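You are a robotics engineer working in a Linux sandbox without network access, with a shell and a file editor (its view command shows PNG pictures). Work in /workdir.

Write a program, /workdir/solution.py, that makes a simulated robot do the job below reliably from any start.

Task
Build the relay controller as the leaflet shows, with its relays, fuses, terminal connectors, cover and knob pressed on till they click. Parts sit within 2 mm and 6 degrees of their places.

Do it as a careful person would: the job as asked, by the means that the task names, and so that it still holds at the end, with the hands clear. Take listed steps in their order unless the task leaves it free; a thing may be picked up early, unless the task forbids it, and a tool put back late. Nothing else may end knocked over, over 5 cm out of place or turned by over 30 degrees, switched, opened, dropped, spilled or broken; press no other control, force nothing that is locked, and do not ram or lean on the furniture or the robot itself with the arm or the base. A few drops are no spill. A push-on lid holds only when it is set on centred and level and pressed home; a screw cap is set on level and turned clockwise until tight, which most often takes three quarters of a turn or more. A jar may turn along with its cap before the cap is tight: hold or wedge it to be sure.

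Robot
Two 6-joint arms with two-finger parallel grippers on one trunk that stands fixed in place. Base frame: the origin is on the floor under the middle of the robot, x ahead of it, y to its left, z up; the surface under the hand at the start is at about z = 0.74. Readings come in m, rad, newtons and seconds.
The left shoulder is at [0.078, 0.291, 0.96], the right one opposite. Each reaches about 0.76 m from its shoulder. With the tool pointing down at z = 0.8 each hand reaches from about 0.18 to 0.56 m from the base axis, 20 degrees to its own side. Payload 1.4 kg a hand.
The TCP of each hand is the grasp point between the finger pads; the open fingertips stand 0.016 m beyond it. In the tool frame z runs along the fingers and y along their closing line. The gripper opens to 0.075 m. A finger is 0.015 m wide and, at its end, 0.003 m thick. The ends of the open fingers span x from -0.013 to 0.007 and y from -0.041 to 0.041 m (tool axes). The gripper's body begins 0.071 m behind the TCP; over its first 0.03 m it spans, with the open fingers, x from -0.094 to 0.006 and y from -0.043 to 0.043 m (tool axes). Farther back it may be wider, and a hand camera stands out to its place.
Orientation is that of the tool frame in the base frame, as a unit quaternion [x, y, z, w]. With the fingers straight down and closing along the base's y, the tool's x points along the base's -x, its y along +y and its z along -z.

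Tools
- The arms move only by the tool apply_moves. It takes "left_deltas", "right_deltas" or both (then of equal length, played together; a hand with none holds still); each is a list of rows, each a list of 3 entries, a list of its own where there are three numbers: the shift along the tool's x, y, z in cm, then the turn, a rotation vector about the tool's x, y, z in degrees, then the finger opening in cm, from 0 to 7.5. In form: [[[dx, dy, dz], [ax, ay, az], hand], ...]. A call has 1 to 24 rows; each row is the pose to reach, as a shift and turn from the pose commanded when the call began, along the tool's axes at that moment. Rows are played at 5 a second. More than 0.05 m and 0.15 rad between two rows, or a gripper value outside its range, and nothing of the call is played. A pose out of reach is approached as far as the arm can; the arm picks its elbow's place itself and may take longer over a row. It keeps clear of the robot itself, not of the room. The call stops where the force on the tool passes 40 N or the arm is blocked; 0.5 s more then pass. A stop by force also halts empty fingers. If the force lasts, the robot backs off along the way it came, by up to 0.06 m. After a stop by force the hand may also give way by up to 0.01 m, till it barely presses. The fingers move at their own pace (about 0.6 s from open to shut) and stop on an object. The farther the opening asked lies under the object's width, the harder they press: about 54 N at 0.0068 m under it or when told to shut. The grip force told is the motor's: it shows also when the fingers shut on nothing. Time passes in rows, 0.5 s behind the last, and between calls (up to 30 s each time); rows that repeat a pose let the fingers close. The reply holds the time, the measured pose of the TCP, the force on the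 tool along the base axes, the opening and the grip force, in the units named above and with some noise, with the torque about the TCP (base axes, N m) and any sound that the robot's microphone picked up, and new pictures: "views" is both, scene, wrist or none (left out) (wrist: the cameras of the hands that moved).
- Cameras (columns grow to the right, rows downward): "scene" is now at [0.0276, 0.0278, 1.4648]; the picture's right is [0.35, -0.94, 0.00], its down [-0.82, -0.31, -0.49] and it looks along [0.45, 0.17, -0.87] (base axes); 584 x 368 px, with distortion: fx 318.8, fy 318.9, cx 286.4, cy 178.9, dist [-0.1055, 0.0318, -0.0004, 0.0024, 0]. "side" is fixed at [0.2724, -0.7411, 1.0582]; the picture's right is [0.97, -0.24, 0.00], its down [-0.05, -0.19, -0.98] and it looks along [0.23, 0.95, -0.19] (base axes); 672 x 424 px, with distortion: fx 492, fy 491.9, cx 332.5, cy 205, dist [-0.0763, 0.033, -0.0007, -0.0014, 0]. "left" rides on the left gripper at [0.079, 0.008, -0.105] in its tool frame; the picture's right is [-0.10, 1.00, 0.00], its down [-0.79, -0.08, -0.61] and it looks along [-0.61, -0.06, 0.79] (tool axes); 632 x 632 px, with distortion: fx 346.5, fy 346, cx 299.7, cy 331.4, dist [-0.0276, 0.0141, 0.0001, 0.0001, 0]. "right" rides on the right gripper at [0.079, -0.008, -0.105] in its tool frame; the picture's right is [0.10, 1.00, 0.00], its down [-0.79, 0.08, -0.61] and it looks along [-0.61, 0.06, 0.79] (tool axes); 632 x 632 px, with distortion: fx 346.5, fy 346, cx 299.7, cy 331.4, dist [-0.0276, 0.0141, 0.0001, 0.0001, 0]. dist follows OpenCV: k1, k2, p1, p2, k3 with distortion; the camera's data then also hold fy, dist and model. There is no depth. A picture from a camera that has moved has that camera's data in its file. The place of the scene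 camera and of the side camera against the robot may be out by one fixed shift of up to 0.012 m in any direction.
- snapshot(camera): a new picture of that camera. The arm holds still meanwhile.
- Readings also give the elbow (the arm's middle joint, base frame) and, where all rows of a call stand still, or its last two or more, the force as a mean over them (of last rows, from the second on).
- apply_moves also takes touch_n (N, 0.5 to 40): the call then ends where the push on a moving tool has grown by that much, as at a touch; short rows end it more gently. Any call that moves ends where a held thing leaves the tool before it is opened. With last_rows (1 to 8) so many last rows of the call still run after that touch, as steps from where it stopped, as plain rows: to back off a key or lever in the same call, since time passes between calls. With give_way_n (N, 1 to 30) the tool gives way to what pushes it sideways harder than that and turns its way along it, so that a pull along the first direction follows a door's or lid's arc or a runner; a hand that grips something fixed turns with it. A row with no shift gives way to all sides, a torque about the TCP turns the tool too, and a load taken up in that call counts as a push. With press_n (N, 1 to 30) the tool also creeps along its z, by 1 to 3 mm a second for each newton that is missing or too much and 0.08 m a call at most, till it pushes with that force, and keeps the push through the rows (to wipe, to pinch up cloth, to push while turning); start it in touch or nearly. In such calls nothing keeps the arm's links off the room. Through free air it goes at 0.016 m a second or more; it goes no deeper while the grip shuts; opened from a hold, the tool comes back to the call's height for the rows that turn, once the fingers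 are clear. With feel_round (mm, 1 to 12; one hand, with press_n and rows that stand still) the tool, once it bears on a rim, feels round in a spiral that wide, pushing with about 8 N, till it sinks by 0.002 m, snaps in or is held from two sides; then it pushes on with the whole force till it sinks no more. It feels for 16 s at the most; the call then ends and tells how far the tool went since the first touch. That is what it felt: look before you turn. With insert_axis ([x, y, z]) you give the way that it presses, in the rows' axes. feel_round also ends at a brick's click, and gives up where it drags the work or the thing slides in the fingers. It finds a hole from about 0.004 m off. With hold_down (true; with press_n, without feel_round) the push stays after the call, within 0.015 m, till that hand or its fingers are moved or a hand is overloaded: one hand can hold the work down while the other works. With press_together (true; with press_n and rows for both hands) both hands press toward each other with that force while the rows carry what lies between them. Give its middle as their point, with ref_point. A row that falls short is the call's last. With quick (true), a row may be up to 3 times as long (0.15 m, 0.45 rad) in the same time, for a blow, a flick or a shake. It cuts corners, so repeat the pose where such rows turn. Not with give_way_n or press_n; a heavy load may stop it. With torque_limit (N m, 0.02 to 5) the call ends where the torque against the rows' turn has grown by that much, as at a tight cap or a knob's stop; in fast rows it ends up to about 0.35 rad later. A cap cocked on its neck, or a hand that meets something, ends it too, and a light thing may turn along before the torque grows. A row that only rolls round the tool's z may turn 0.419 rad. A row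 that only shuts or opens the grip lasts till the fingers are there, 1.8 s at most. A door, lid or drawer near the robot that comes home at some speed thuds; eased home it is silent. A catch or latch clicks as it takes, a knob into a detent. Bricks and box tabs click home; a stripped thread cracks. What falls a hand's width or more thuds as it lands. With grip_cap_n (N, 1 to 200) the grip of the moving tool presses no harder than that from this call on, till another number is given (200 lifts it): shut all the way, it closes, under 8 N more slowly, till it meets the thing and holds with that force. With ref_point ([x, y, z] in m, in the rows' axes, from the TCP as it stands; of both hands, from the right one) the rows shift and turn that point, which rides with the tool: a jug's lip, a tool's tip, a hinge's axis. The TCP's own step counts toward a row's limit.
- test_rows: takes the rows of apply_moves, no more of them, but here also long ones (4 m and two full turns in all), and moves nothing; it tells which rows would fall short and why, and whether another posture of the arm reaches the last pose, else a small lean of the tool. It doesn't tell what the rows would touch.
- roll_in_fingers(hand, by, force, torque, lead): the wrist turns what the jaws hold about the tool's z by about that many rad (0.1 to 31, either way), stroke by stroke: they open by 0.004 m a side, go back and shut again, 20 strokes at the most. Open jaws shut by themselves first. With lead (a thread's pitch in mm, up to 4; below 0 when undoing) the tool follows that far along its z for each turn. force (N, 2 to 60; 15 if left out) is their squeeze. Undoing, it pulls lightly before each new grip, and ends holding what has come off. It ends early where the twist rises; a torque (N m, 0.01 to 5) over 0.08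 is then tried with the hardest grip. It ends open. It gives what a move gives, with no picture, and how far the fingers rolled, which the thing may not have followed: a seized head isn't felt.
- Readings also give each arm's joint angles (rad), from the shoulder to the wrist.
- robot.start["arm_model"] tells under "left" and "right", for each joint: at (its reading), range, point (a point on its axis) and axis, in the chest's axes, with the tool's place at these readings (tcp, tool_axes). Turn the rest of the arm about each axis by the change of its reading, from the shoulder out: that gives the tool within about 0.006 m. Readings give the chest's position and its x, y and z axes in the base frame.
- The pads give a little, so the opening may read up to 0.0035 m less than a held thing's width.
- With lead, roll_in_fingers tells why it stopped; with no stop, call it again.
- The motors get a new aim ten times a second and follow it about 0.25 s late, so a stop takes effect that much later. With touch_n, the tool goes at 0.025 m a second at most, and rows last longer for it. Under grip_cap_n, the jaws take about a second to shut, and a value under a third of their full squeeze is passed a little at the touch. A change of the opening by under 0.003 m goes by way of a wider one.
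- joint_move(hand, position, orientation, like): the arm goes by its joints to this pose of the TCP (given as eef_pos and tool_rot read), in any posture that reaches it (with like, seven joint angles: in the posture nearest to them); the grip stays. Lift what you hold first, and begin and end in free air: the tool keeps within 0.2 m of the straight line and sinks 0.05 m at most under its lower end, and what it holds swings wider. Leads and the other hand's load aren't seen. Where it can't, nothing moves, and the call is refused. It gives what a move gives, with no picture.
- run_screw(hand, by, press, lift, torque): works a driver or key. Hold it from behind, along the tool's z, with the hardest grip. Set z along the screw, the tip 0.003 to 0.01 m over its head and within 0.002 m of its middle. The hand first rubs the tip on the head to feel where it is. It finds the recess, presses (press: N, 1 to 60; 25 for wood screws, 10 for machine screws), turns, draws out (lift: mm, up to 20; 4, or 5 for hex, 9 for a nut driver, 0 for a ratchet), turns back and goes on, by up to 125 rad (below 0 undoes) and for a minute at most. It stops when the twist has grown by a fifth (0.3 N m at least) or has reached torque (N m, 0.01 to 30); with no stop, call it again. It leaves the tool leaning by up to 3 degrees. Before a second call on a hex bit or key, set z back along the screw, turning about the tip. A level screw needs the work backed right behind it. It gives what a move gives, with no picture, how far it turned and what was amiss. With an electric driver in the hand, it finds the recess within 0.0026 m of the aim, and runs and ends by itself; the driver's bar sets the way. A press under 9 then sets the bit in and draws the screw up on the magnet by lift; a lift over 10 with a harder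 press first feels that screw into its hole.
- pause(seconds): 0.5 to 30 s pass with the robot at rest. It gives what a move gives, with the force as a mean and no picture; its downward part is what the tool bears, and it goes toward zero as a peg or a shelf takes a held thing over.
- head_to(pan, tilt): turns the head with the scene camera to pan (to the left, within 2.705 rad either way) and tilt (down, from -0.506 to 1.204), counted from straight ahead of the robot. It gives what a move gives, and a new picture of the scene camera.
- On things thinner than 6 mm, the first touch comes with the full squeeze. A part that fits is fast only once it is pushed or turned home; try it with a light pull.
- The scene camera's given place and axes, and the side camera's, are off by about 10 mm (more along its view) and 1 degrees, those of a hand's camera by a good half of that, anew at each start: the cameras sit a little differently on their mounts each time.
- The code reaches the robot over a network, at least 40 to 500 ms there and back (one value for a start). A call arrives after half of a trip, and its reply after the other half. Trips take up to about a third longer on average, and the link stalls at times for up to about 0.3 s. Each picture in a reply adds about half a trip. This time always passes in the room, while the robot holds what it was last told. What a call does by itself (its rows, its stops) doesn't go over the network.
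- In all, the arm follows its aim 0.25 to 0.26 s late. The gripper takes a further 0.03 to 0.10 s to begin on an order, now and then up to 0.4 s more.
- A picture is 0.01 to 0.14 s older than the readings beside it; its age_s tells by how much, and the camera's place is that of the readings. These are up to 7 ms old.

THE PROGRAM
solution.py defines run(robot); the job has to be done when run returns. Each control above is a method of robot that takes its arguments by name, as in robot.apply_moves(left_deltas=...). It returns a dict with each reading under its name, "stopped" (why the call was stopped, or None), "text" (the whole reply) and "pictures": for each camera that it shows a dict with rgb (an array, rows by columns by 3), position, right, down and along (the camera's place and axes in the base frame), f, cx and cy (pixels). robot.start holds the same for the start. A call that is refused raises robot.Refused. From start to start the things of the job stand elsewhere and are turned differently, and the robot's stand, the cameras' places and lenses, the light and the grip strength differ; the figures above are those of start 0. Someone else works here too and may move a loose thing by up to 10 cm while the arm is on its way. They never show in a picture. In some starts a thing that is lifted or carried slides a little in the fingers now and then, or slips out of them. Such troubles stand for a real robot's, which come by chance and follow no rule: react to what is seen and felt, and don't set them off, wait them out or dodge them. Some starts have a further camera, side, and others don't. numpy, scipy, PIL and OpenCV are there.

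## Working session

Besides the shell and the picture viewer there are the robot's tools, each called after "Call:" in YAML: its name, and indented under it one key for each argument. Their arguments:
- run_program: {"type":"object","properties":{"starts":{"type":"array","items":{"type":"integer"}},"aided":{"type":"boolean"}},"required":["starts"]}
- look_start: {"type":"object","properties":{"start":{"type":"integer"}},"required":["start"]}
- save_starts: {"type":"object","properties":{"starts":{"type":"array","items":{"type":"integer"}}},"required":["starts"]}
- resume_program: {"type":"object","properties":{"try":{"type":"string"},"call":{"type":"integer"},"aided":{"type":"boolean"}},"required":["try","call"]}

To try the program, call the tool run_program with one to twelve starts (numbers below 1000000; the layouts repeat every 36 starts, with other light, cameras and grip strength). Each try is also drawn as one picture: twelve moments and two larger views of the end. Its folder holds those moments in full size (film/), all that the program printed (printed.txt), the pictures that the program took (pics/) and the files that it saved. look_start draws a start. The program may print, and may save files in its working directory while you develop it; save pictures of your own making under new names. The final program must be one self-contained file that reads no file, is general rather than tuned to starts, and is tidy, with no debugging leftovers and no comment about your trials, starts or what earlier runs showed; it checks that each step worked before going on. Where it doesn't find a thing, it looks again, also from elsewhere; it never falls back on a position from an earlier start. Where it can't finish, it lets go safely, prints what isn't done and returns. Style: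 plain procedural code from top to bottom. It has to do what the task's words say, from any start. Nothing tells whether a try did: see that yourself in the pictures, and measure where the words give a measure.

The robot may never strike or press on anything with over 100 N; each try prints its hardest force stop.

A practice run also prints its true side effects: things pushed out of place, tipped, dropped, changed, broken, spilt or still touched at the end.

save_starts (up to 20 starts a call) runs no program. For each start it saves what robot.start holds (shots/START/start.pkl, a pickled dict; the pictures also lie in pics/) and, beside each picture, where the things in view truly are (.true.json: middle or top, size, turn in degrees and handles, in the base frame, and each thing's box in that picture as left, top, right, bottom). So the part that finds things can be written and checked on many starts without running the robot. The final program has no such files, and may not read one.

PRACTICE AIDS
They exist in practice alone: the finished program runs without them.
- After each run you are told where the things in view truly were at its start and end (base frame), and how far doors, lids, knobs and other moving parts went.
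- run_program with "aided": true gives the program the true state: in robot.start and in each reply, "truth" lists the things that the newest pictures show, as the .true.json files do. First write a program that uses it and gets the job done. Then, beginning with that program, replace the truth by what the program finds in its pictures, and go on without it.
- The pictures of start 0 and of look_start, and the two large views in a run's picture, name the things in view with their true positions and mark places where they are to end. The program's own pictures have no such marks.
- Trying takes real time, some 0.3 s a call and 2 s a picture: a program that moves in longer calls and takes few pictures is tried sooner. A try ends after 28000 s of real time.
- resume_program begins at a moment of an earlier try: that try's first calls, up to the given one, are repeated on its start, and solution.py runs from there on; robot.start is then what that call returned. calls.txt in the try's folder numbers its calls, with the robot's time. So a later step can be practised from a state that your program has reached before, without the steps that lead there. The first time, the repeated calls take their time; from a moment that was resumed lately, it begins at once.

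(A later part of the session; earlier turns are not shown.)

```bash
cd /workdir && ls && wc -l src/*.py && cat solution.py | head -60 && cat build.sh
```

```text
Gt.pkl
build.sh
dev
ffit.pkl
lay_a.png
lay_b.png
pics
runs
shots
solution.py
src
src_036
start0
state_a.pkl
state_b.pkl
state_c.pkl
state_d.pkl
state_e.pkl
state_f.pkl
state_g.pkl
state_h.pkl
state_i.pkl
state_j.pkl
stiff.pkl
tools
v.png
v2.png
v3.png
  140 src/a_base.py
  137 src/b_shapes.py
  272 src/c_vision.py
  180 src/d_motion.py
   77 src/e_calib.py
   87 src/f_parts.py
   66 src/g_room.py
  152 src/h_plan.py
   24 src/i_unit.py
  162 src/j_world.py
  335 src/k_hands.py
  273 src/l_fit.py
 1905 total
import sys; sys.path.insert(0,'/workdir/dev')
import wrap
from main import *
def truth(robot):
    T=robot.snapshot(camera='right').get('truth',[])
    return [(t['centre'],t['yaw'],t['tilt']) for t in T if 'yellow' in t['name'] or 'tray' in t['name']]
def then(robot):
    arms['left']['gap']=0;arms['right']['gap']=0
    h='left';arms[h]['asked']=inverse(h,tool(h));start=tool(h);pivot=carry(start,[FINGERTIP])[0]-(0,0,17)
    print(truth(robot))
    for k in range(10):
        a=(-1)**k*14
        pose=shift(*pivot)@turn(X,a)@shift(*-pivot)@start
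        ok=bear(h,pose,9*UP,FINGERTIP,6)
        print(a,ok,untwist(tool(h)@inv(start))[3:],carry(tool(h),[FINGERTIP])[0],link['reply']['left_force'],link['reply']['right_force'][2],truth(robot))
def run(robot): wrap.run(robot,resume=('037_start137',442),then=then)
#!/bin/bash
cd /workdir; cat src/[a-z]_*.py > dev/main.py
```

```bash
cd /workdir && cat src/k_hands.py
```

```text
# ---------------------------------------------------------------- travelling

SAFE_Z = TABLE_Z + 82
FINGERTIP = np.array([1.3, 0, 16])   # in the tool's frame


def radial(hand, points):
    """The heading of points from an arm's shoulder, and their distance from it."""
    out = (points - shoulder(hand))[..., :2]
    return heading(out), norm(out, axis=-1)


def lowest(hand, poses):
    """The height of the lowest point of a hand and its load."""
    load, points = arms[hand]["load"], [(0, 0, 16), *lattice([-96, 9], [-66, 66], [-60]), *lattice([101], [-26, 26], [-101])]
    if load:
        points = np.vstack([points, carry(inv(load["grip"]), load["shape"]["corners"] - (0, 0, 15 * (load["kind"] in LARGE)))])
    return carry(poses, points)[..., 2].min(-1)


def way_up(hand, pose):
    """Poses that lead from one near the table to a safe height, and then in from the leaflet."""
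    bearing, distance = radial(hand, pose[:3, 3])
    inward = np.arange(0, 200, 4)[:, None] * -turn(Z, bearing)[:2, 0]
    raised = shift(*inward.T, max(0, SAFE_Z - lowest(hand, pose))) @ pose
    first, easy = ((leeway(hand, raised) > spare).argmax() for spare in (1, 6))
    return [raised[first], raised[int(np.clip((distance - 520) / 4, max(first, easy * (easy < 10)), len(raised) - 1))]]


def travel(hand, goal, gap=None):
    """Takes a hand to a safe height over a pose, the other hand having made way; false if it was stopped."""
    for other in SIDE:
        if other != hand:
            park(other)
    arms[hand]["parked"] = False
    return fly(hand, goal, gap)


def fly(hand, goal, gap=None):
    here, (up, out), (down, back) = tool(hand), way_up(hand, tool(hand)), way_up(hand, goal)
    rise, path = straight(here, up), []
    if up[2, 3] > here[2, 3] + 20:
        rise = straight(here, shift(0, 0, 16) @ here, 9) + straight(shift(0, 0, 16) @ here, up) + [up]
    if norm((here - goal)[:2, 3]) > 40 or slant(here[:3, :3].T, goal[:3, :3].T).max() > 20:
        path += straight(up, out) * int(norm(up - out) > 1)
        arc = np.array(sweep(hand, out, back))
        arc[:, 2, 3] += np.maximum(0, SAFE_Z - lowest(hand, arc))
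        path += list(arc) + [back] * 3
    else:
        path += straight(up, down) + [down] * 3
    if gap in (None, arms[hand]["gap"]) or up[2, 3] < here[2, 3] + 5:
        arrived = play(hand, rise + path, gap)
    else:
        arrived = play(hand, rise) and drive(hand, inverse(hand, np.array(path)), gap)
    return arrived and (path[-1] is down or norm(back - down) < 1 or move(hand, down))


def park(hand):
    if not arms[hand]["parked"]:
        arms[hand]["parked"] = fly(hand, shift(110, 555 * SIDE[hand], 1000) @ pointing(79 * SIDE[hand]), 75)


def viewpoint(hand, target, postures, distance):
    """The first pose within reach, of some rolls, pitches and outward tilts, from which the hand's camera has a target before it."""
    roll, pitch, outward = np.transpose(postures)
    poses = turn(Z, radial(hand, target)[0]) @ turn(Y, -outward) @ pointing(roll, pitch)
    poses[:, :3, 3] = target - poses[:, :3, :3] @ carry(arms[hand]["eye"], [distance * unit(np.array([0, -0.3, 1]))])[0]
    poses[:, 2, 3] += np.maximum(0, SAFE_Z - lowest(hand, poses))
    usable = (leeway(hand, poses) > 5) & (room(relief(), poses, gripper_points(75)) == len(MARGINS) - 1)
    return poses[usable.argmax()] if usable.any() else None


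def look_at(hand, target, postures, distance):
    """A picture of a place on the table from a hand's camera, or None."""
    pose = viewpoint(hand, target, postures, distance)
    if pose is None or not travel(hand, pose, 75):
        return None
    settle(hand, pose, 12)
    return look(hand)


# ---------------------------------------------------------------- getting ready

HEAD_POSES = [(0.15, 0.9), (0.5, 0.85), (-0.25, 0.95)]
CALIBRATION_POSTURES = [(0, 0), (0, 28), (-45, 15), (-90, 0), (-90, -25), (45, -10), (90, 0), (90, 25)]


def survey(number=0):
    for hand in SIDE:
        park(hand)
    return overview(*HEAD_POSES[number % len(HEAD_POSES)])


def find_all_large():
    """Finds the tray, the board, the cover and the housing with the head's camera; gives those sightings."""
    sightings = []
    for number in range(len(HEAD_POSES)):
        view = survey(number)
        for kind in ("tray", "board", "cover", "housing"):
            result = dict(share=0) if known(kind) else find_large(view, kind)
            if result["share"] > 0.5:
                things.append(dict(kind=kind, shape=SHAPES[kind], pose=levelled(kind, result["pose"])))
                sightings.append(sighting(view, things[-1], result))
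        find_leaflet(view)
        if all(known(kind) for kind in LARGE):
            break
    if not all(known(kind) for kind in ("board", "cover", "housing")):
        raise RuntimeError("the housing, the board or the cover is not to be seen")
    return sightings


def calibrate(sightings):
    """Looks at the large things in many postures, to learn where the hands and cameras truly are."""
    for hand in ("left", "right"):
        count = 0
        marks = sorted((thing for thing in things if thing["kind"] in LARGE), key=lambda thing: radial(hand, thing["pose"][:3, 3])[1])
        for number, (roll, pitch) in enumerate(CALIBRATION_POSTURES):
            for outward in (0, 15, 30, 45):
                posture = [(roll, pitch, outward)]
                in_reach = [mark for mark in marks if viewpoint(hand, mark["pose"][:3, 3], posture, 290) is not None]
                if in_reach:
                    break
            view = in_reach and look_at(hand, in_reach[-1 if number == 1 else number % len(in_reach)]["pose"][:3, 3], posture, 290)
            for mark in marks if view else []:
                shown = in_plain_sight(view, outskirts(mark), covered(view, view["screens"], 5)).mean() > 0.7
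                result = sight(view, mark, 35 if count < 3 else 14, True) if shown and norm(mark["pose"][:3, 3] - view["pose"][:3, 3]) < 430 else None
                if result and result["share"] > 0.55:
                    sightings.append(sighting(view, mark, result))
                    count += 1
            if count and (number < 3 or number == len(CALIBRATION_POSTURES) - 1):
                solve_calibration(sightings)
        if count < 3 and hand == BUILDER:
            raise RuntimeError("the hand's camera does not make out the large parts")
    solve_calibration(sightings)


def get_ready():
    for hand in SIDE:
        park(hand)
        find_fingers(hand)
    calibrate(find_all_large())
    view = survey()
    find_leaflet(view)
    notice(view)


# ---------------------------------------------------------------- seeking, taking and setting down

def inspect(thing, number=0):
    """Looks at a thing from near; true if it is there, and then its pose is exact."""
    target = middle_of(thing)
    first = thing.get("taker") or (BUILDER if radial(BUILDER, target)[1] < 575 else None)
    hands = sorted(SIDE, key=lambda hand: (hand != first, radial(hand, target)[1]))
    postures = lattice(np.roll([0, 40, -40], -number), [12, 25, 38, 0, -15], [0])
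    view = look_at(hands[0], target, postures, 290 if thing["kind"] in LARGE else 195)
    view = view or look_at(hands[0], target, postures, 340) or look_at(hands[1], target, postures, 300)
    seen = notice(view) if view else []
    for other in seen:
        if other["kind"] in PAINTS and (other is thing or not other["sure"]) and norm(middle_of(other) - target) < 85:
            other["sure"] = examine(view, other)
    if thing["kind"] == "housing" and thing["shape"] is SHAPES["housing"] and view:
        mark = yellow_end(view, thing["pose"])
        thing["pose"] = thing["pose"] @ turn(Z, 180 * (mark < 0))
        if abs(mark) < 0.3:
            return False
    return any(other is thing for other in seen) and thing.get("sure", True)


def locate(kind):
    """A loose part of some kind, freshly seen from near; it is sought anew where it is not found."""
    for number in range(9):
        candidates = sorted(known(kind), key=lambda thing: (-thing.get("handled", 0), thing.get("doubts", 0), radial(BUILDER, middle_of(thing))[1]))
        if candidates and candidates[0].get("doubts", 0) < 2:
            thing, before = candidates[0], middle_of(candidates[0])
            if inspect(thing, thing.get("doubts", 0) + len(thing.get("tried", []))) and norm(middle_of(thing) - before) < 40:
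                thing["doubts"] = 0
                return thing
            thing.update(doubts=thing.get("doubts", 0) + 1, handled=0)
            continue
        view = survey(number)
        notice(view)
        for thing in candidates:
            thing["doubts"] = 0
            result = find_large(view, kind) if kind in LARGE else dict(share=0)
            if result["share"] > 0.5:
                thing["pose"] = levelled(kind, result["pose"])
    raise RuntimeError(f"the {kind} is not to be found")


def refit(view, shape, pose, firmness, others, reach):
    """Fits a body that may lie some mm off its expected pose, in its plane of freedom."""
    results = [fit(view, shape, pose, firmness, others, (6, 4, 3, 2))]
    if results[0]["share"] < 0.62:
        spreads, axes = np.linalg.eigh(inv(firmness))
        offsets = lattice(*[np.linspace(-reach, reach, 9)] * 3) * np.sqrt(spreads[3:]) @ axes[:, 3:].T
        trials = np.array([pose @ twist(offset) for offset in offsets])
        results += [fit(view, shape, trial, firmness, others, (5, 3, 2), pose) for trial in by_edges(view, shape, pose, trials, others, 2)]
    return max(results, key=lambda result: result["share"] + 0.06 * (result is results[0]))


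def neighbours(thing):
    return bodies(other for other in things if other is not thing and (other.get("sure") or other["kind"] in LARGE)
                  and norm((outskirts(other) - middle_of(thing))[:, :2], axis=1).min() < 70)


def holds(hand):
    return opening(hand) > 2.5


def pull_out(hand, tray):
    """Pulls the load out of the tray, which the other hand holds down with its fingertips."""
    helper, = set(SIDE) - {hand}
    x, y, yaw, pitch = lattice(spread(90, 10), spread(80, 20), np.arange(0, 360, 30), [0, 35, 48, -35]).T
    poses = shift(x, y, tray["shape"]["high"][2] + 2) @ pointing(yaw, pitch) @ shift(*-FINGERTIP)
    body = shape_of([block(*(np.array(box) + (-22, 22)), FINGER) for box in GRIPPER_BODY], 50)
    things.append(dict(kind="hand", shape=body, pose=tool(hand)))
    cost = efforts(helper, relief(), tray["pose"][None], poses, np.zeros(len(poses), int))[0][0]
    away = (carry(tray["pose"] @ poses, [FINGERTIP]) - carry(things.pop()["pose"], [FINGERTIP]))[:, 0, :2]
    cost += np.where(away[:, 1] * SIDE[helper] > 50, norm(away, axis=1) / 1.5, np.inf)
    pose, arms[helper]["parked"] = tray["pose"] @ poses[cost.argmin()], False
    if not (np.isfinite(cost.min()) and fly(helper, pose, 0) and glide(helper, pose, (22, 9, 3))):
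        let_go(hand, 10)
        raise RuntimeError("the tray cannot be held down")
    land(helper, 3)
    bear(helper, unloaded(helper, pose, FINGERTIP), -24 * UP, FINGERTIP, 8)
    arms[hand]["asked"] = inverse(hand, tool(hand))
    for force in (5, 10, 15, 20):
        bear(hand, PULL[0] if force > 5 else PULL.append(tool(hand)) or PULL[0], force * UP, 0 * UP, 6)
        print(force, tool(hand)[:3, 3], link["reply"][hand + "_force"], link["reply"][helper + "_force"], tool(helper)[:3, 3])
        look(helper)
    relax(helper, FINGERTIP)
    lift_clear(helper)


PULL = []


def take(thing, move):
    """Grips a thing as planned; false if it was not where it had been or was not caught."""
    hand, gap = move["hand"], move["width"] + 8 + min(10, 2 * move["margins"][0] - 2)
    trays = stuck_in(thing)
    thing.update(tried=thing.get("tried", []) + [move["grip"]], taker=hand)
    if not travel(hand, thing["pose"] @ move["grip"], gap):
        return False
    for near in (True, False):
        if near:
            glide(hand, thing["pose"] @ move["grip"], (40, 24))
        else:
            settle(hand, way_up(hand, thing["pose"] @ move["grip"])[0], 8)
        view = look(hand)
        firmness = slack(thing["pose"], UP, *((6, 3, 8, 0.25) if trays else (3.5, 3, 3, 0.25)))
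        result = refit(view, thing["shape"], thing["pose"], firmness, view["screens"] + neighbours(thing), 3)
        if result["share"] > 0.42 and norm((result["pose"] - thing["pose"])[:3, 3]) < 13:
            break
    else:
        return False
    goal = result["pose"] @ move["grip"]
    if not glide(hand, goal, (13, 4, 0) if near else (40, 24, 13, 4, 0)):
        return False
    x, _, z, _, pitch, _ = untwist(inv(goal) @ tool(hand))
    set_fingers(hand, 0)
    if not holds(hand) or (move["goal"] is not None and abs(opening(hand) + 1.2 - move["width"]) > 3.5):
        set_fingers(hand, gap)
        return False
    forget(thing)
    thing.update(grip=move["grip"] @ shift(x, 0, z) @ turn(Y, pitch), handled=link["reply"]["clock"], tried=[], taker=None)
    arms[hand]["load"] = thing
    for tray in trays:
        pull_out(hand, tray)
    return True


def lift_clear(hand):
    path = straight(tool(hand), shift(0, 0, 32) @ tool(hand), 9)
    play(hand, path + path[-1:])


def let_go(hand, slackness):
    """Opens the fingers a little and lifts them clear; the thing counts as lying where it was held."""
    thing, arms[hand]["load"] = arms[hand]["load"], None
    thing["pose"] = tool(hand) @ inv(thing["grip"])
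    set_fingers(hand, opening(hand) + slackness)
    lift_clear(hand)
    return thing


def lost(hand):
    """Notes that a thing has left the fingers, somewhere on the way."""
    thing, arms[hand]["load"] = arms[hand]["load"], None
    spot = tool(hand)[:3, 3]
    thing.update(roughly(thing["kind"], spot) if thing["kind"] in PAINTS else dict(pose=levelled(thing["kind"], tool(hand) @ inv(thing["grip"]))))
    things.append(thing)


def in_fingers(view, thing, looseness):
    """Where a load is expected in a picture, and how firmly; a fuse is seen from straight above, which does not tell its tilt."""
    pose = view["tool"] @ inv(thing["grip"])
    spin = 0.1 if family(thing["kind"]) == "fuse" else 3 * looseness
    return pose, slack(pose, view["tool"][:3, 1], 1.5 * looseness, spin, 0.5 * looseness, 0.8 * looseness)


def check_grip(hand, view, others, reach):
    """Measures how the load sits in the fingers, in which it may have slid; gives the share of its edges seen."""
    thing = arms[hand]["load"]
    result = refit(view, thing["shape"], *in_fingers(view, thing, 1), view["screens"] + others, reach)
    if result["share"] > 0.4:
        thing["grip"] = inv(result["pose"]) @ view["tool"]
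    return result["share"]


def carry_to(hand, pose):
    """Brings the load over a pose; false if it was lost."""
    for _ in range(3):
        if travel(hand, pose @ arms[hand]["load"]["grip"]) or not holds(hand):
            break
    if not holds(hand):
        lost(hand)
    return holds(hand)


def put(hand, pose, margin=6):
    """Sets the load down on the table; false if it was lost on the way."""
    if not carry_to(hand, pose):
        return False
    thing = arms[hand]["load"]
    glide(hand, pose @ thing["grip"], (25,))
    check_grip(hand, look(hand), [], 3)
    glide(hand, pose @ thing["grip"], (10, 3))
    land(hand, 2.5)
    let_go(hand, 8 + min(6, 2 * margin - 2))
    thing.update(pose=pose, sure=True)
    things.append(thing)
    return True
```

```bash
cd /workdir && cat src/d_motion.py
```

```text
# ---------------------------------------------------------------- moving

def reading(hand):
    reply = link["reply"]
    return frame(Rotation.from_quat(reply[hand + "_tool_rot"]).as_matrix(), np.array(reply[hand + "_eef_pos"]) * 1000)


def corrected(hand, read):
    return forward(hand, inverse(hand, read) + arms[hand]["offset"])


def tool(hand):
    """Where the tool truly is, as far as the calibration tells."""
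    return corrected(hand, reading(hand))


def opening(hand):
    return link["reply"][hand + "_finger_gap"] * 1000


def support(hand):
    """The upward force on a hand."""
    return link["reply"][hand + "_force"][2]


def strain(hand, pose, push, point):
    """How far the soft joints must be told to go beyond a pose to push with a force at a point of the tool."""
    places = carry(forward(hand, inverse(hand, pose) + np.vstack([np.zeros(6), np.eye(6) / 100])), [point])[:, 0]
    return (places[1:] - places[0]) @ push * np.degrees(1) ** 2 / 10 / STIFFNESS


def listen(reply):
    link["clicks"] += any(word in str(reply.get("heard")) for word in ("snap", "click"))
    return reply


def in_short_steps(hand, angles):
    """Joint angles from those last asked, with more between any two that are too far apart for one row."""
    angles = np.vstack([arms[hand]["asked"], angles])
    poses = forward(hand, angles)
    counts = [int(max(norm(step[:3]) / 45, norm(step[3:]) / 7.9)) + 1 for step in map(untwist, inv(poses[:-1]) @ poses[1:])]
    return np.concatenate([np.linspace(a, b, count + 1)[1:] for a, b, count in zip(angles, angles[1:], counts)])


def drive(hand, angles, gap=None, **options):
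    """Takes the joints through these angles from those last asked; true if all rows ran."""
    arm, angles = arms[hand], in_short_steps(hand, angles)
    arm["gap"] = arm["gap"] if gap is None else float(np.clip(gap, 0, 75))
    for first in range(0, len(angles), 24):
        batch = angles[first:first + 24]
        steps = map(untwist, inv(forward(hand, arm["asked"] - arm["offset"])) @ forward(hand, batch - arm["offset"]))
        rows = [[(step[:3] / 10).tolist(), step[3:].tolist(), arm["gap"] / 10] for step in steps]
        link["reply"] = listen(link["robot"].apply_moves(**{hand + "_deltas": rows}, **options))
        arm["asked"] = batch[-1]
        if link["reply"]["stopped"] or any("out of reach" in key for key in link["reply"]):
            arm["asked"] = inverse(hand, tool(hand))
            return False
    return True


def play(hand, path, gap=None, **options):
    """Plays tool poses through free air, taking up what the joints have fallen short so far."""
    arms[hand]["asked"] = inverse(hand, tool(hand))
    return drive(hand, inverse(hand, np.array(path)), gap, **options)


def straight(start, end, step=40.0):
    """Poses along a straight line, without its start."""
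    way = untwist(inv(start) @ end)
    count = int(max(norm(way[:3]) / step, norm(way[3:]) / 7.5)) + 1
    return [start @ twist(way * (k + 1) / count) for k in range(count)]


def sweep(hand, start, end):
    """Poses along an even motion of the joints that never dips, without its start."""
    first, last = inverse(hand, start), inverse(hand, end)
    for count in range(1, 200):
        share = np.linspace(0, 1, count + 1)
        path = forward(hand, first + share[:, None] * (last - first))
        path[:, 2, 3] = np.maximum(path[:, 2, 3], start[2, 3] + share * (end[2, 3] - start[2, 3]))
        steps = inv(path[:-1]) @ path[1:]
        if norm(steps[:, :3, 3], axis=1).max() < 44 and np.trace(steps, axis1=1, axis2=2).min() > 2 + 2 * np.cos(0.135):
            return list(path[1:])


def move(hand, goal, gap=None, step=40.0, **options):
    return play(hand, straight(tool(hand), goal, step) + [goal], gap, **options)


def settle(hand, goal, tolerance=0.7):
    """Moves to a pose, and again for what the soft joints fell short."""
    for _ in range(5):
        miss = untwist(inv(tool(hand)) @ goal)
        if norm(miss[:3]) < tolerance and norm(miss[3:]) < max(0.7, tolerance / 2):
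            break
        move(hand, goal)


def glide(hand, goal, heights):
    """Comes down on a pose by stages, each joint from one side, so that friction and play do not spoil the aim."""
    slope = 0.03 * np.array([1, 0, 0, 0, norm((goal[:3, 3] - shoulder(hand))[:2]) / 190, 1.6])   # degrees per mm of height
    for height in [h for h in heights if h <= 25 or leeway(hand, shift(0, 0, h) @ goal) > 0]:
        here = inverse(hand, tool(hand))
        there = inverse(hand, shift(0, 0, height) @ goal) + min(height, 30) * slope
        count = int(min(norm(forward(hand, there)[:3, 3] - tool(hand)[:3, 3]) / 2, 7)) + 2
        if not play(hand, forward(hand, np.r_[np.linspace(here, there, count + 1)[1:], [there]])):
            return False
    return True


def bear(hand, pose, push, point, rows=5):
    """Goes evenly to a pose at which a point of the tool pushes with a force."""
    aim = inverse(hand, pose) + strain(hand, pose, push, point)
    return drive(hand, np.r_[np.linspace(arms[hand]["asked"], aim, rows + 1)[1:], [aim] * 2])


def land(hand, step):
    """Lowers the tool from free air till it bears on something."""
    start, free = tool(hand), support(hand)
    arms[hand]["asked"] = inverse(hand, start)
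    for depth in step * np.arange(1, 7):
        if not bear(hand, shift(0, 0, -depth) @ start, 0 * UP, 0 * UP, 2) or support(hand) > free + 1.6:
            break


def unloaded(hand, attitude, point):
    """The pose, turned like another, at which a point of the tool stays where it is but does not push."""
    here = carry(tool(hand), [point])[0] + 0.1 * support(hand) * UP
    return shift(*(here - carry(attitude, [point])[0])) @ attitude


def relax(hand, point):
    """Takes the push off a hand that has pressed."""
    bear(hand, unloaded(hand, tool(hand), point), -0.5 * UP, point)


def set_fingers(hand, gap, **options):
    play(hand, [tool(hand)] * 4, gap, **options)


def look(hand):
    """A picture from a hand's camera, with the fingers as they stand in it."""
    arm, picture = arms[hand], listen(link["robot"].snapshot(camera=hand))["pictures"][hand]
    read = camera_pose(picture) @ inv(arm["stated eye"])
    view = view_of(picture, corrected(hand, read) @ arm["eye"])
    view.update(hand=hand, stated=inverse(hand, read), tool=corrected(hand, read))
    view["screens"] = [(shape_of(finger_solids(opening(hand)) + [PALM]), view["tool"])]
    return view


def overview(pan, tilt):
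    """A picture from the head's camera."""
    link["reply"] = link["robot"].head_to(pan=pan, tilt=tilt)
    picture = link["reply"]["pictures"]["scene"]
    return dict(view_of(picture, camera_pose(picture) @ link["head"]), hand=None, stated=camera_pose(picture), screens=[])


def find_fingers(hand):
    """Calibrates the place of a hand's camera by its open fingers."""
    view = look(hand)
    shape, pose = shape_of(finger_solids(opening(hand))), view["tool"]
    trials = pose @ shift(*lattice(spread(18, 1.5), spread(14, 1.5), spread(22, 4)).T)
    firmness = np.diag(1 / np.array([6, 6, 8, 0.5, 0.5, 0.5]) ** 2)
    best = max((fit(view, shape, trial, firmness, expected=pose) for trial in by_edges(view, shape, pose, trials)),
               key=lambda result: result["share"])
    if best["share"] > 0.55:
        arms[hand]["eye"] = arms[hand]["finger eye"] = inv(best["pose"]) @ view["pose"]
        arms[hand]["finger weight"] = best["weight"]
    return best["share"] > 0.55


def begin(robot):
    link.update(robot=robot, reply=robot.start, head=np.eye(4), clicks=0)
    things.clear()
    for hand in SIDE:
        eye = inv(reading(hand)) @ camera_pose(robot.start["pictures"][hand])
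        arms[hand] = {"offset": np.zeros(6), "stated eye": eye, "eye": eye, "finger eye": eye,
                      "finger weight": np.zeros((6, 6)), "gap": 75.0, "load": None, "parked": False}
```

```bash
cd /workdir && cat src/l_fit.py
```

```text
# ---------------------------------------------------------------- pressing parts home

# For each part: how far over its seat it may first touch, under what height it is pressed, under what height
# it stands safely in its guides, and the forces with which it is pressed.
FITS = {"board": (13, 3.5, 3.5, (14,)), "relay": (6, 5.25, 4.2, (17, 23, 28)), "fuse": (8, 7.1, 6.2, (18, 22)),
        "connector": (6.2, 3, 2, (15, 22)), "cover": (13, 4, 4, (18, 26)), "knob": (10.5, 7, 7, (15, 24))}
LEVEL_LANDING = ("relay", "fuse", "connector")   # these come to rest at a known height when they miss
# Where a part is slid to find its seat: mm across the line between the fingers, and along it.
SEARCH = [(0, 0), (0, 0), (0.8, 0.1), (-0.8, -0.1), (0.3, 0.6), (-0.3, -0.6), (2, 0), (-2, 0.2), (3, -0.2), (-3, 0)]


def find_housing(view, housing, others):
    """Fits the housing with all that is in it; true if it was made out."""
    firmness = slack(housing["pose"], UP, 4, 2, 2, 1)
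    result = refit(view, housing["shape"], housing["pose"], firmness, view["screens"] + others, 2.5)
    made_out = result["share"] > 0.45 and result["found"] > 50
    if made_out:
        housing["pose"] = result["pose"]
    return made_out


def misfit(seat, pose, shape):
    """How a part lies against its seat, in the housing's axes: its shift, its turn about the vertical, and its highest lift."""
    error = inv(shift(*seat[:3, 3])) @ pose @ inv(seat) @ shift(*seat[:3, 3])
    lift = (carry(pose, shape["corners"]) - carry(seat, shape["corners"]))[shape["corners"][:, 2] < 8.5, 2].max()
    return np.r_[error[:2, 3], 0], heading(error[:2, 0]), lift


def held_misfit(hand, housing, seat):
    """Looks how the load lies against its seat; None if the housing is not made out."""
    view, part = look(hand), arms[hand]["load"]
    if not find_housing(view, housing, [(part["shape"], view["tool"] @ inv(part["grip"]))]):
        return None
    result = fit(view, part["shape"], *in_fingers(view, part, 0.5), view["screens"] + bodies([housing]), (3, 2))
    pose = inv(housing["pose"]) @ result["pose"]
    lift, ray = misfit(seat, pose, part["shape"])[2], (inv(housing["pose"]) @ view["pose"])[:3, 3] - carry(pose, [(0, 0, 28)])[0]
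    if family(part["kind"]) in LEVEL_LANDING and part.get("misjudged") is None and 2.5 < lift < FITS[family(part["kind"])][0] + 2.5:
        part["misjudged"] = FITS[family(part["kind"])][0] - lift   # distance is told less surely than direction
    return misfit(seat, shift(*ray / ray[2] * (part.get("misjudged") or 0)) @ pose, part["shape"])


def press(hand, housing, seat, aim, below):
    """Presses the load down; true if it clicks or sinks below some height over its seat."""
    part, clicks = arms[hand]["load"], link["clicks"]
    point = inv(part["grip"])[:3, 3]
    for force in FITS[family(part["kind"])][3]:
        if not bear(hand, aim, -force * UP, point, 6) or link["clicks"] > clicks:
            break
    bear(hand, aim, -8 * UP, point, 3)
    seen = None if link["clicks"] > clicks else held_misfit(hand, housing, seat)
    return link["clicks"] > clicks or (seen is not None and seen[2] < below)


def hover(hand, housing, seat):
    """Brings the load just over its seat, a large one exactly so; gives the tool's pose, or None if it was stopped."""
    part = arms[hand]["load"]
    pose = housing["pose"] @ shift(0, 0, FITS[family(part["kind"])][0] + 2) @ seat @ part["grip"]
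    for heights in ((19, 9, 3, 0), (9, 3, 0), (9, 3, 0)):
        if not glide(hand, pose, heights):
            return None
        seen = held_misfit(hand, housing, seat) if part["kind"] in LARGE else None
        if seen is None or not 0.7 < norm(seen[0]) < 8:
            break
        pose = shift(*(pose[:3, 3] - housing["pose"][:3, :3] @ seen[0])) @ turn(Z, -seen[1]) @ frame(pose[:3, :3], 0)
    return pose


def engage(hand, housing, seat):
    """Lands the load on its seat, slides it lightly till it enters and presses it down; true if it went in."""
    part, clicks = arms[hand]["load"], link["clicks"]
    touch, ready, safe, _ = FITS[family(part["kind"])]
    point, along, part["misjudged"] = inv(part["grip"])[:3, 3], (seat @ part["grip"])[:3, 1], None
    attitude, push = hover(hand, housing, seat), 0.6 if part["kind"] in LARGE else 1.4
    if attitude is None:
        return False
    land(hand, 3)
    before, wanted, unmoved = None, None, 0
    for step in SEARCH + [None]:
        seen = held_misfit(hand, housing, seat) if holds(hand) and link["clicks"] == clicks else None
        if seen is None or norm(seen[0]) > 8 or seen[2] > touch + 8:
            return link["clicks"] > clicks
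        offset, yaw, lift = seen
        if before is not None:
            push = np.clip(push + np.clip((1 + (wanted - offset) @ unit(wanted - before)) / 6, -0.35, 0.3), 0.3, 2.4)
            unmoved = unmoved + 1 if norm(offset - before) < 0.3 and norm(offset) < 2 else 0
        attitude = turn(Z, heading((tool(hand) @ inv(attitude))[:2, 0]) - yaw) @ attitude
        rest, before = unloaded(hand, attitude, point), None
        if (lift < ready and norm(offset) < 3.5) or unmoved == 3:
            if press(hand, housing, seat, shift(0, 0, -lift) @ rest, max(safe, lift - 0.7) if unmoved >= 3 else safe):
                return True
            rest = unloaded(hand, attitude, point)
        if step is not None:
            before, wanted = offset, step[0] * np.cross(along, UP) + step[1] * along
            way = housing["pose"][:3, :3] @ (wanted - offset)
            bear(hand, rest, -UP, point, 2)
            bear(hand, shift(*way) @ rest, push * unit(way) - UP, point, 6)
            bear(hand, shift(*(way - 3 * UP)) @ rest, -7 * UP, point, 3)
    return unmoved > 5   # only its guides hold a part so fast


def seated_lift(hand, housing, part, seat):
    """How far a part that was let go stands over its seat, or None if it is not seen there."""
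    view, pose = look(hand), housing["pose"] @ seat
    find_housing(view, housing, [(part["shape"], pose)])
    pose = housing["pose"] @ seat
    results = [fit(view, part["shape"], shift(0, 0, lift) @ pose, slack(pose, UP, 0.5, 1, 4, 1.5), view["screens"] + bodies([housing]), (4, 3, 2))
               for lift in (0, 3)]
    best = max(results, key=lambda result: result["share"])
    offset, _, lift = misfit(seat, inv(housing["pose"]) @ best["pose"], part["shape"])
    return lift if best["share"] > 0.35 and norm(offset) < 2 else None


def push_home(hand, housing, part, seat):
    """Presses on the top of a part with the shut fingertips till it clicks."""
    clicks = link["clicks"]
    top = seat @ shift(0, 0, HANDLES.get(part["kind"], part["shape"]["solids"][0])[0][:, 2].max() + 2)
    grips = top @ pointing(np.array([0, 180])) @ shift(*-FINGERTIP)
    grip = grips[efforts(hand, relief(), housing["pose"][None], grips, np.zeros(2, int))[0].argmin()]
    if not (travel(hand, housing["pose"] @ grip, 0) and glide(hand, housing["pose"] @ grip, (22,))):
        return
    find_housing(look(hand), housing, [(part["shape"], housing["pose"] @ seat)])
    glide(hand, housing["pose"] @ grip, (9, 3))
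    land(hand, 3)
    aim = shift(0, 0, -1) @ unloaded(hand, housing["pose"] @ grip, FINGERTIP)
    for force in (22, 27, 32):
        if not bear(hand, aim, -force * UP, FINGERTIP, 7) or link["clicks"] > clicks:
            break
    relax(hand, FINGERTIP)
    lift_clear(hand)


def approach(hand, housing, seat):
    """Brings the load over its seat by way of a place beside the housing, where both show well; false if either is lost."""
    part = arms[hand]["load"]
    over = shift(0, 0, FITS[family(part["kind"])][0]) @ seat
    beside = housing["pose"] @ shift(0, np.array([-1, 1]) * (85 if part["kind"] in LARGE else 105) - seat[1, 3], 48) @ seat
    beside = beside[np.argmin(radial(hand, beside[:, :3, 3])[1] + 1000 * (leeway(hand, beside @ part["grip"]) < 3))]
    if not carry_to(hand, beside):
        return False
    settle(hand, way_up(hand, beside @ part["grip"])[0], 3)
    view = look(hand)
    check_grip(hand, view, bodies([housing]), 3)
    found = find_housing(view, housing, [(part["shape"], view["tool"] @ inv(part["grip"]))])
    if not carry_to(hand, housing["pose"] @ over):
        return False
    glide(hand, housing["pose"] @ over @ part["grip"], (22,))
    if part["kind"] != "board":
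        view = look(hand)
        found = find_housing(view, housing, [(part["shape"], view["tool"] @ inv(part["grip"]))])
    return found


def make_sure(hand, housing, part, seat, clicks):
    """Lets a part go in its seat and, if it has not clicked, pushes it home; the board does not click."""
    let_go(hand, 10)
    for attempt in range(3):
        lift = seated_lift(hand, housing, part, seat)
        if link["clicks"] > clicks or (lift is not None and lift < 1.3 and (part["kind"] == "board" or attempt == 2)):
            housing["shape"] = joined(housing["shape"], part["shape"], seat)
            return
        if attempt < 2:
            push_home(hand, housing, part, seat)
    raise RuntimeError(f"the {part['kind']} does not go home")


def insert(hand, housing, seat):
    """Fits the load on its seat and presses it home; false if it is loose on the table again."""
    part, clicks, went_in = arms[hand]["load"], link["clicks"], False
    for _ in range(2):
        if went_in or not approach(hand, housing, seat):
            break
        went_in = engage(hand, housing, seat)
        relax(hand, inv(part["grip"])[:3, 3])
    if went_in:
        make_sure(hand, housing, part, seat, clicks)
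    housing["pose"] = levelled("housing", housing["pose"])
    if arms[hand]["load"]:
        set_aside_load(hand)
    return went_in


# ---------------------------------------------------------------- the job

def set_aside_load(hand):
    """Sets what a hand holds down at a free place."""
    part, layers = arms[hand]["load"], relief()
    if not holds(hand):
        return lost(hand)
    places = free_places(part, layers, RESTS[1:3] if family(part["kind"]) == "fuse" else RESTS[:1])
    cost = efforts(hand, layers, places, part["grip"][None], np.array([round(opening(hand))]))[0][:, 0]
    put(hand, places[cost.argmin()])


def clear_away(thing, site):
    """Moves a loose thing to a free place outside the work zone."""
    size = np.ptp(thing["shape"]["corners"], axis=0).max() / 2 + 20
    for _ in range(4):
        if not inspect(thing):
            return
        places = free_places(thing, relief(), [rest_of(thing["pose"])],
                             lambda spots: distance_to_zone(site, np.c_[spots, 0 * spots[:, 0]][:, None]) > size)
        move = plan(thing, places, norm(places[:, :2, 3] - (330, 250), axis=1) / 30, False) if len(places) else None
        if move is None or (take(thing, move) and put(move["hand"], move["target"]) and move["goal"] is not None):
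            return


def in_the_way(site):
    return [thing for thing in things if thing["kind"] not in ("housing", "tray", "leaflet") and distance_to_zone(site, outskirts(thing)) == 0]


def place_housing():
    """Sets the housing where the building hand reaches all of it with ease."""
    for _ in range(8):
        housing = locate("housing")
        sites, costs = best_sites(housing)
        stays = site_costs(housing, housing["pose"][None])[0] < costs[0] + 20
        blockers = in_the_way(housing["pose"] if stays else sites[0])
        if blockers:
            clear_away(blockers[0], housing["pose"] if stays else sites[0])
            continue
        free = [not in_the_way(site) for site in sites]
        move = None if stays else plan(housing, sites[free], costs[free], False)
        if move is None:
            return housing
        if take(housing, move):
            put(move["hand"], move["target"])
    return locate("housing")


def mount(kind, seats, housing):
    """Brings a part of some kind to the housing, gripping it anew as often as needed, and fits it."""
    for _ in range(16):
        part = locate(kind)
        move = plan(part, housing["pose"] @ seats, np.zeros(len(seats)), True)
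        if move is None:
            near = [other for other in things if other is not part and other["kind"] in (*PAINTS, "cover", "board")
                    and norm((outskirts(other) - middle_of(part))[:, :2], axis=1).min() < 60]
            for blocker in (in_the_way(housing["pose"]) + near)[:1]:
                clear_away(blocker, housing["pose"])
        elif take(part, move):
            if move["goal"] is None:
                put(move["hand"], move["target"], move["margins"][1])
            elif insert(move["hand"], housing, seats[move["goal"]]):
                return
            else:
                locate("housing")
    raise RuntimeError(f"the {kind} could not be fitted")


def withdraw():
    for hand in SIDE:
        if arms[hand]["load"]:
            set_aside_load(hand)
        park(hand)


def run(robot):
    begin(robot)
    to_do = [task for step in STEPS for task in step]
    try:
        get_ready()
        housing = place_housing()
        while to_do:
            mount(*to_do[0], housing)
            print("fitted:", to_do.pop(0)[0])
    except (RuntimeError, robot.Refused) as trouble:
        print(f"stopped because {trouble}; not fitted:", ", ".join(kind for kind, _ in to_do))
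    try:
        withdraw()
    except robot.Refused as trouble:
        print("could not withdraw the hands:", trouble)
```

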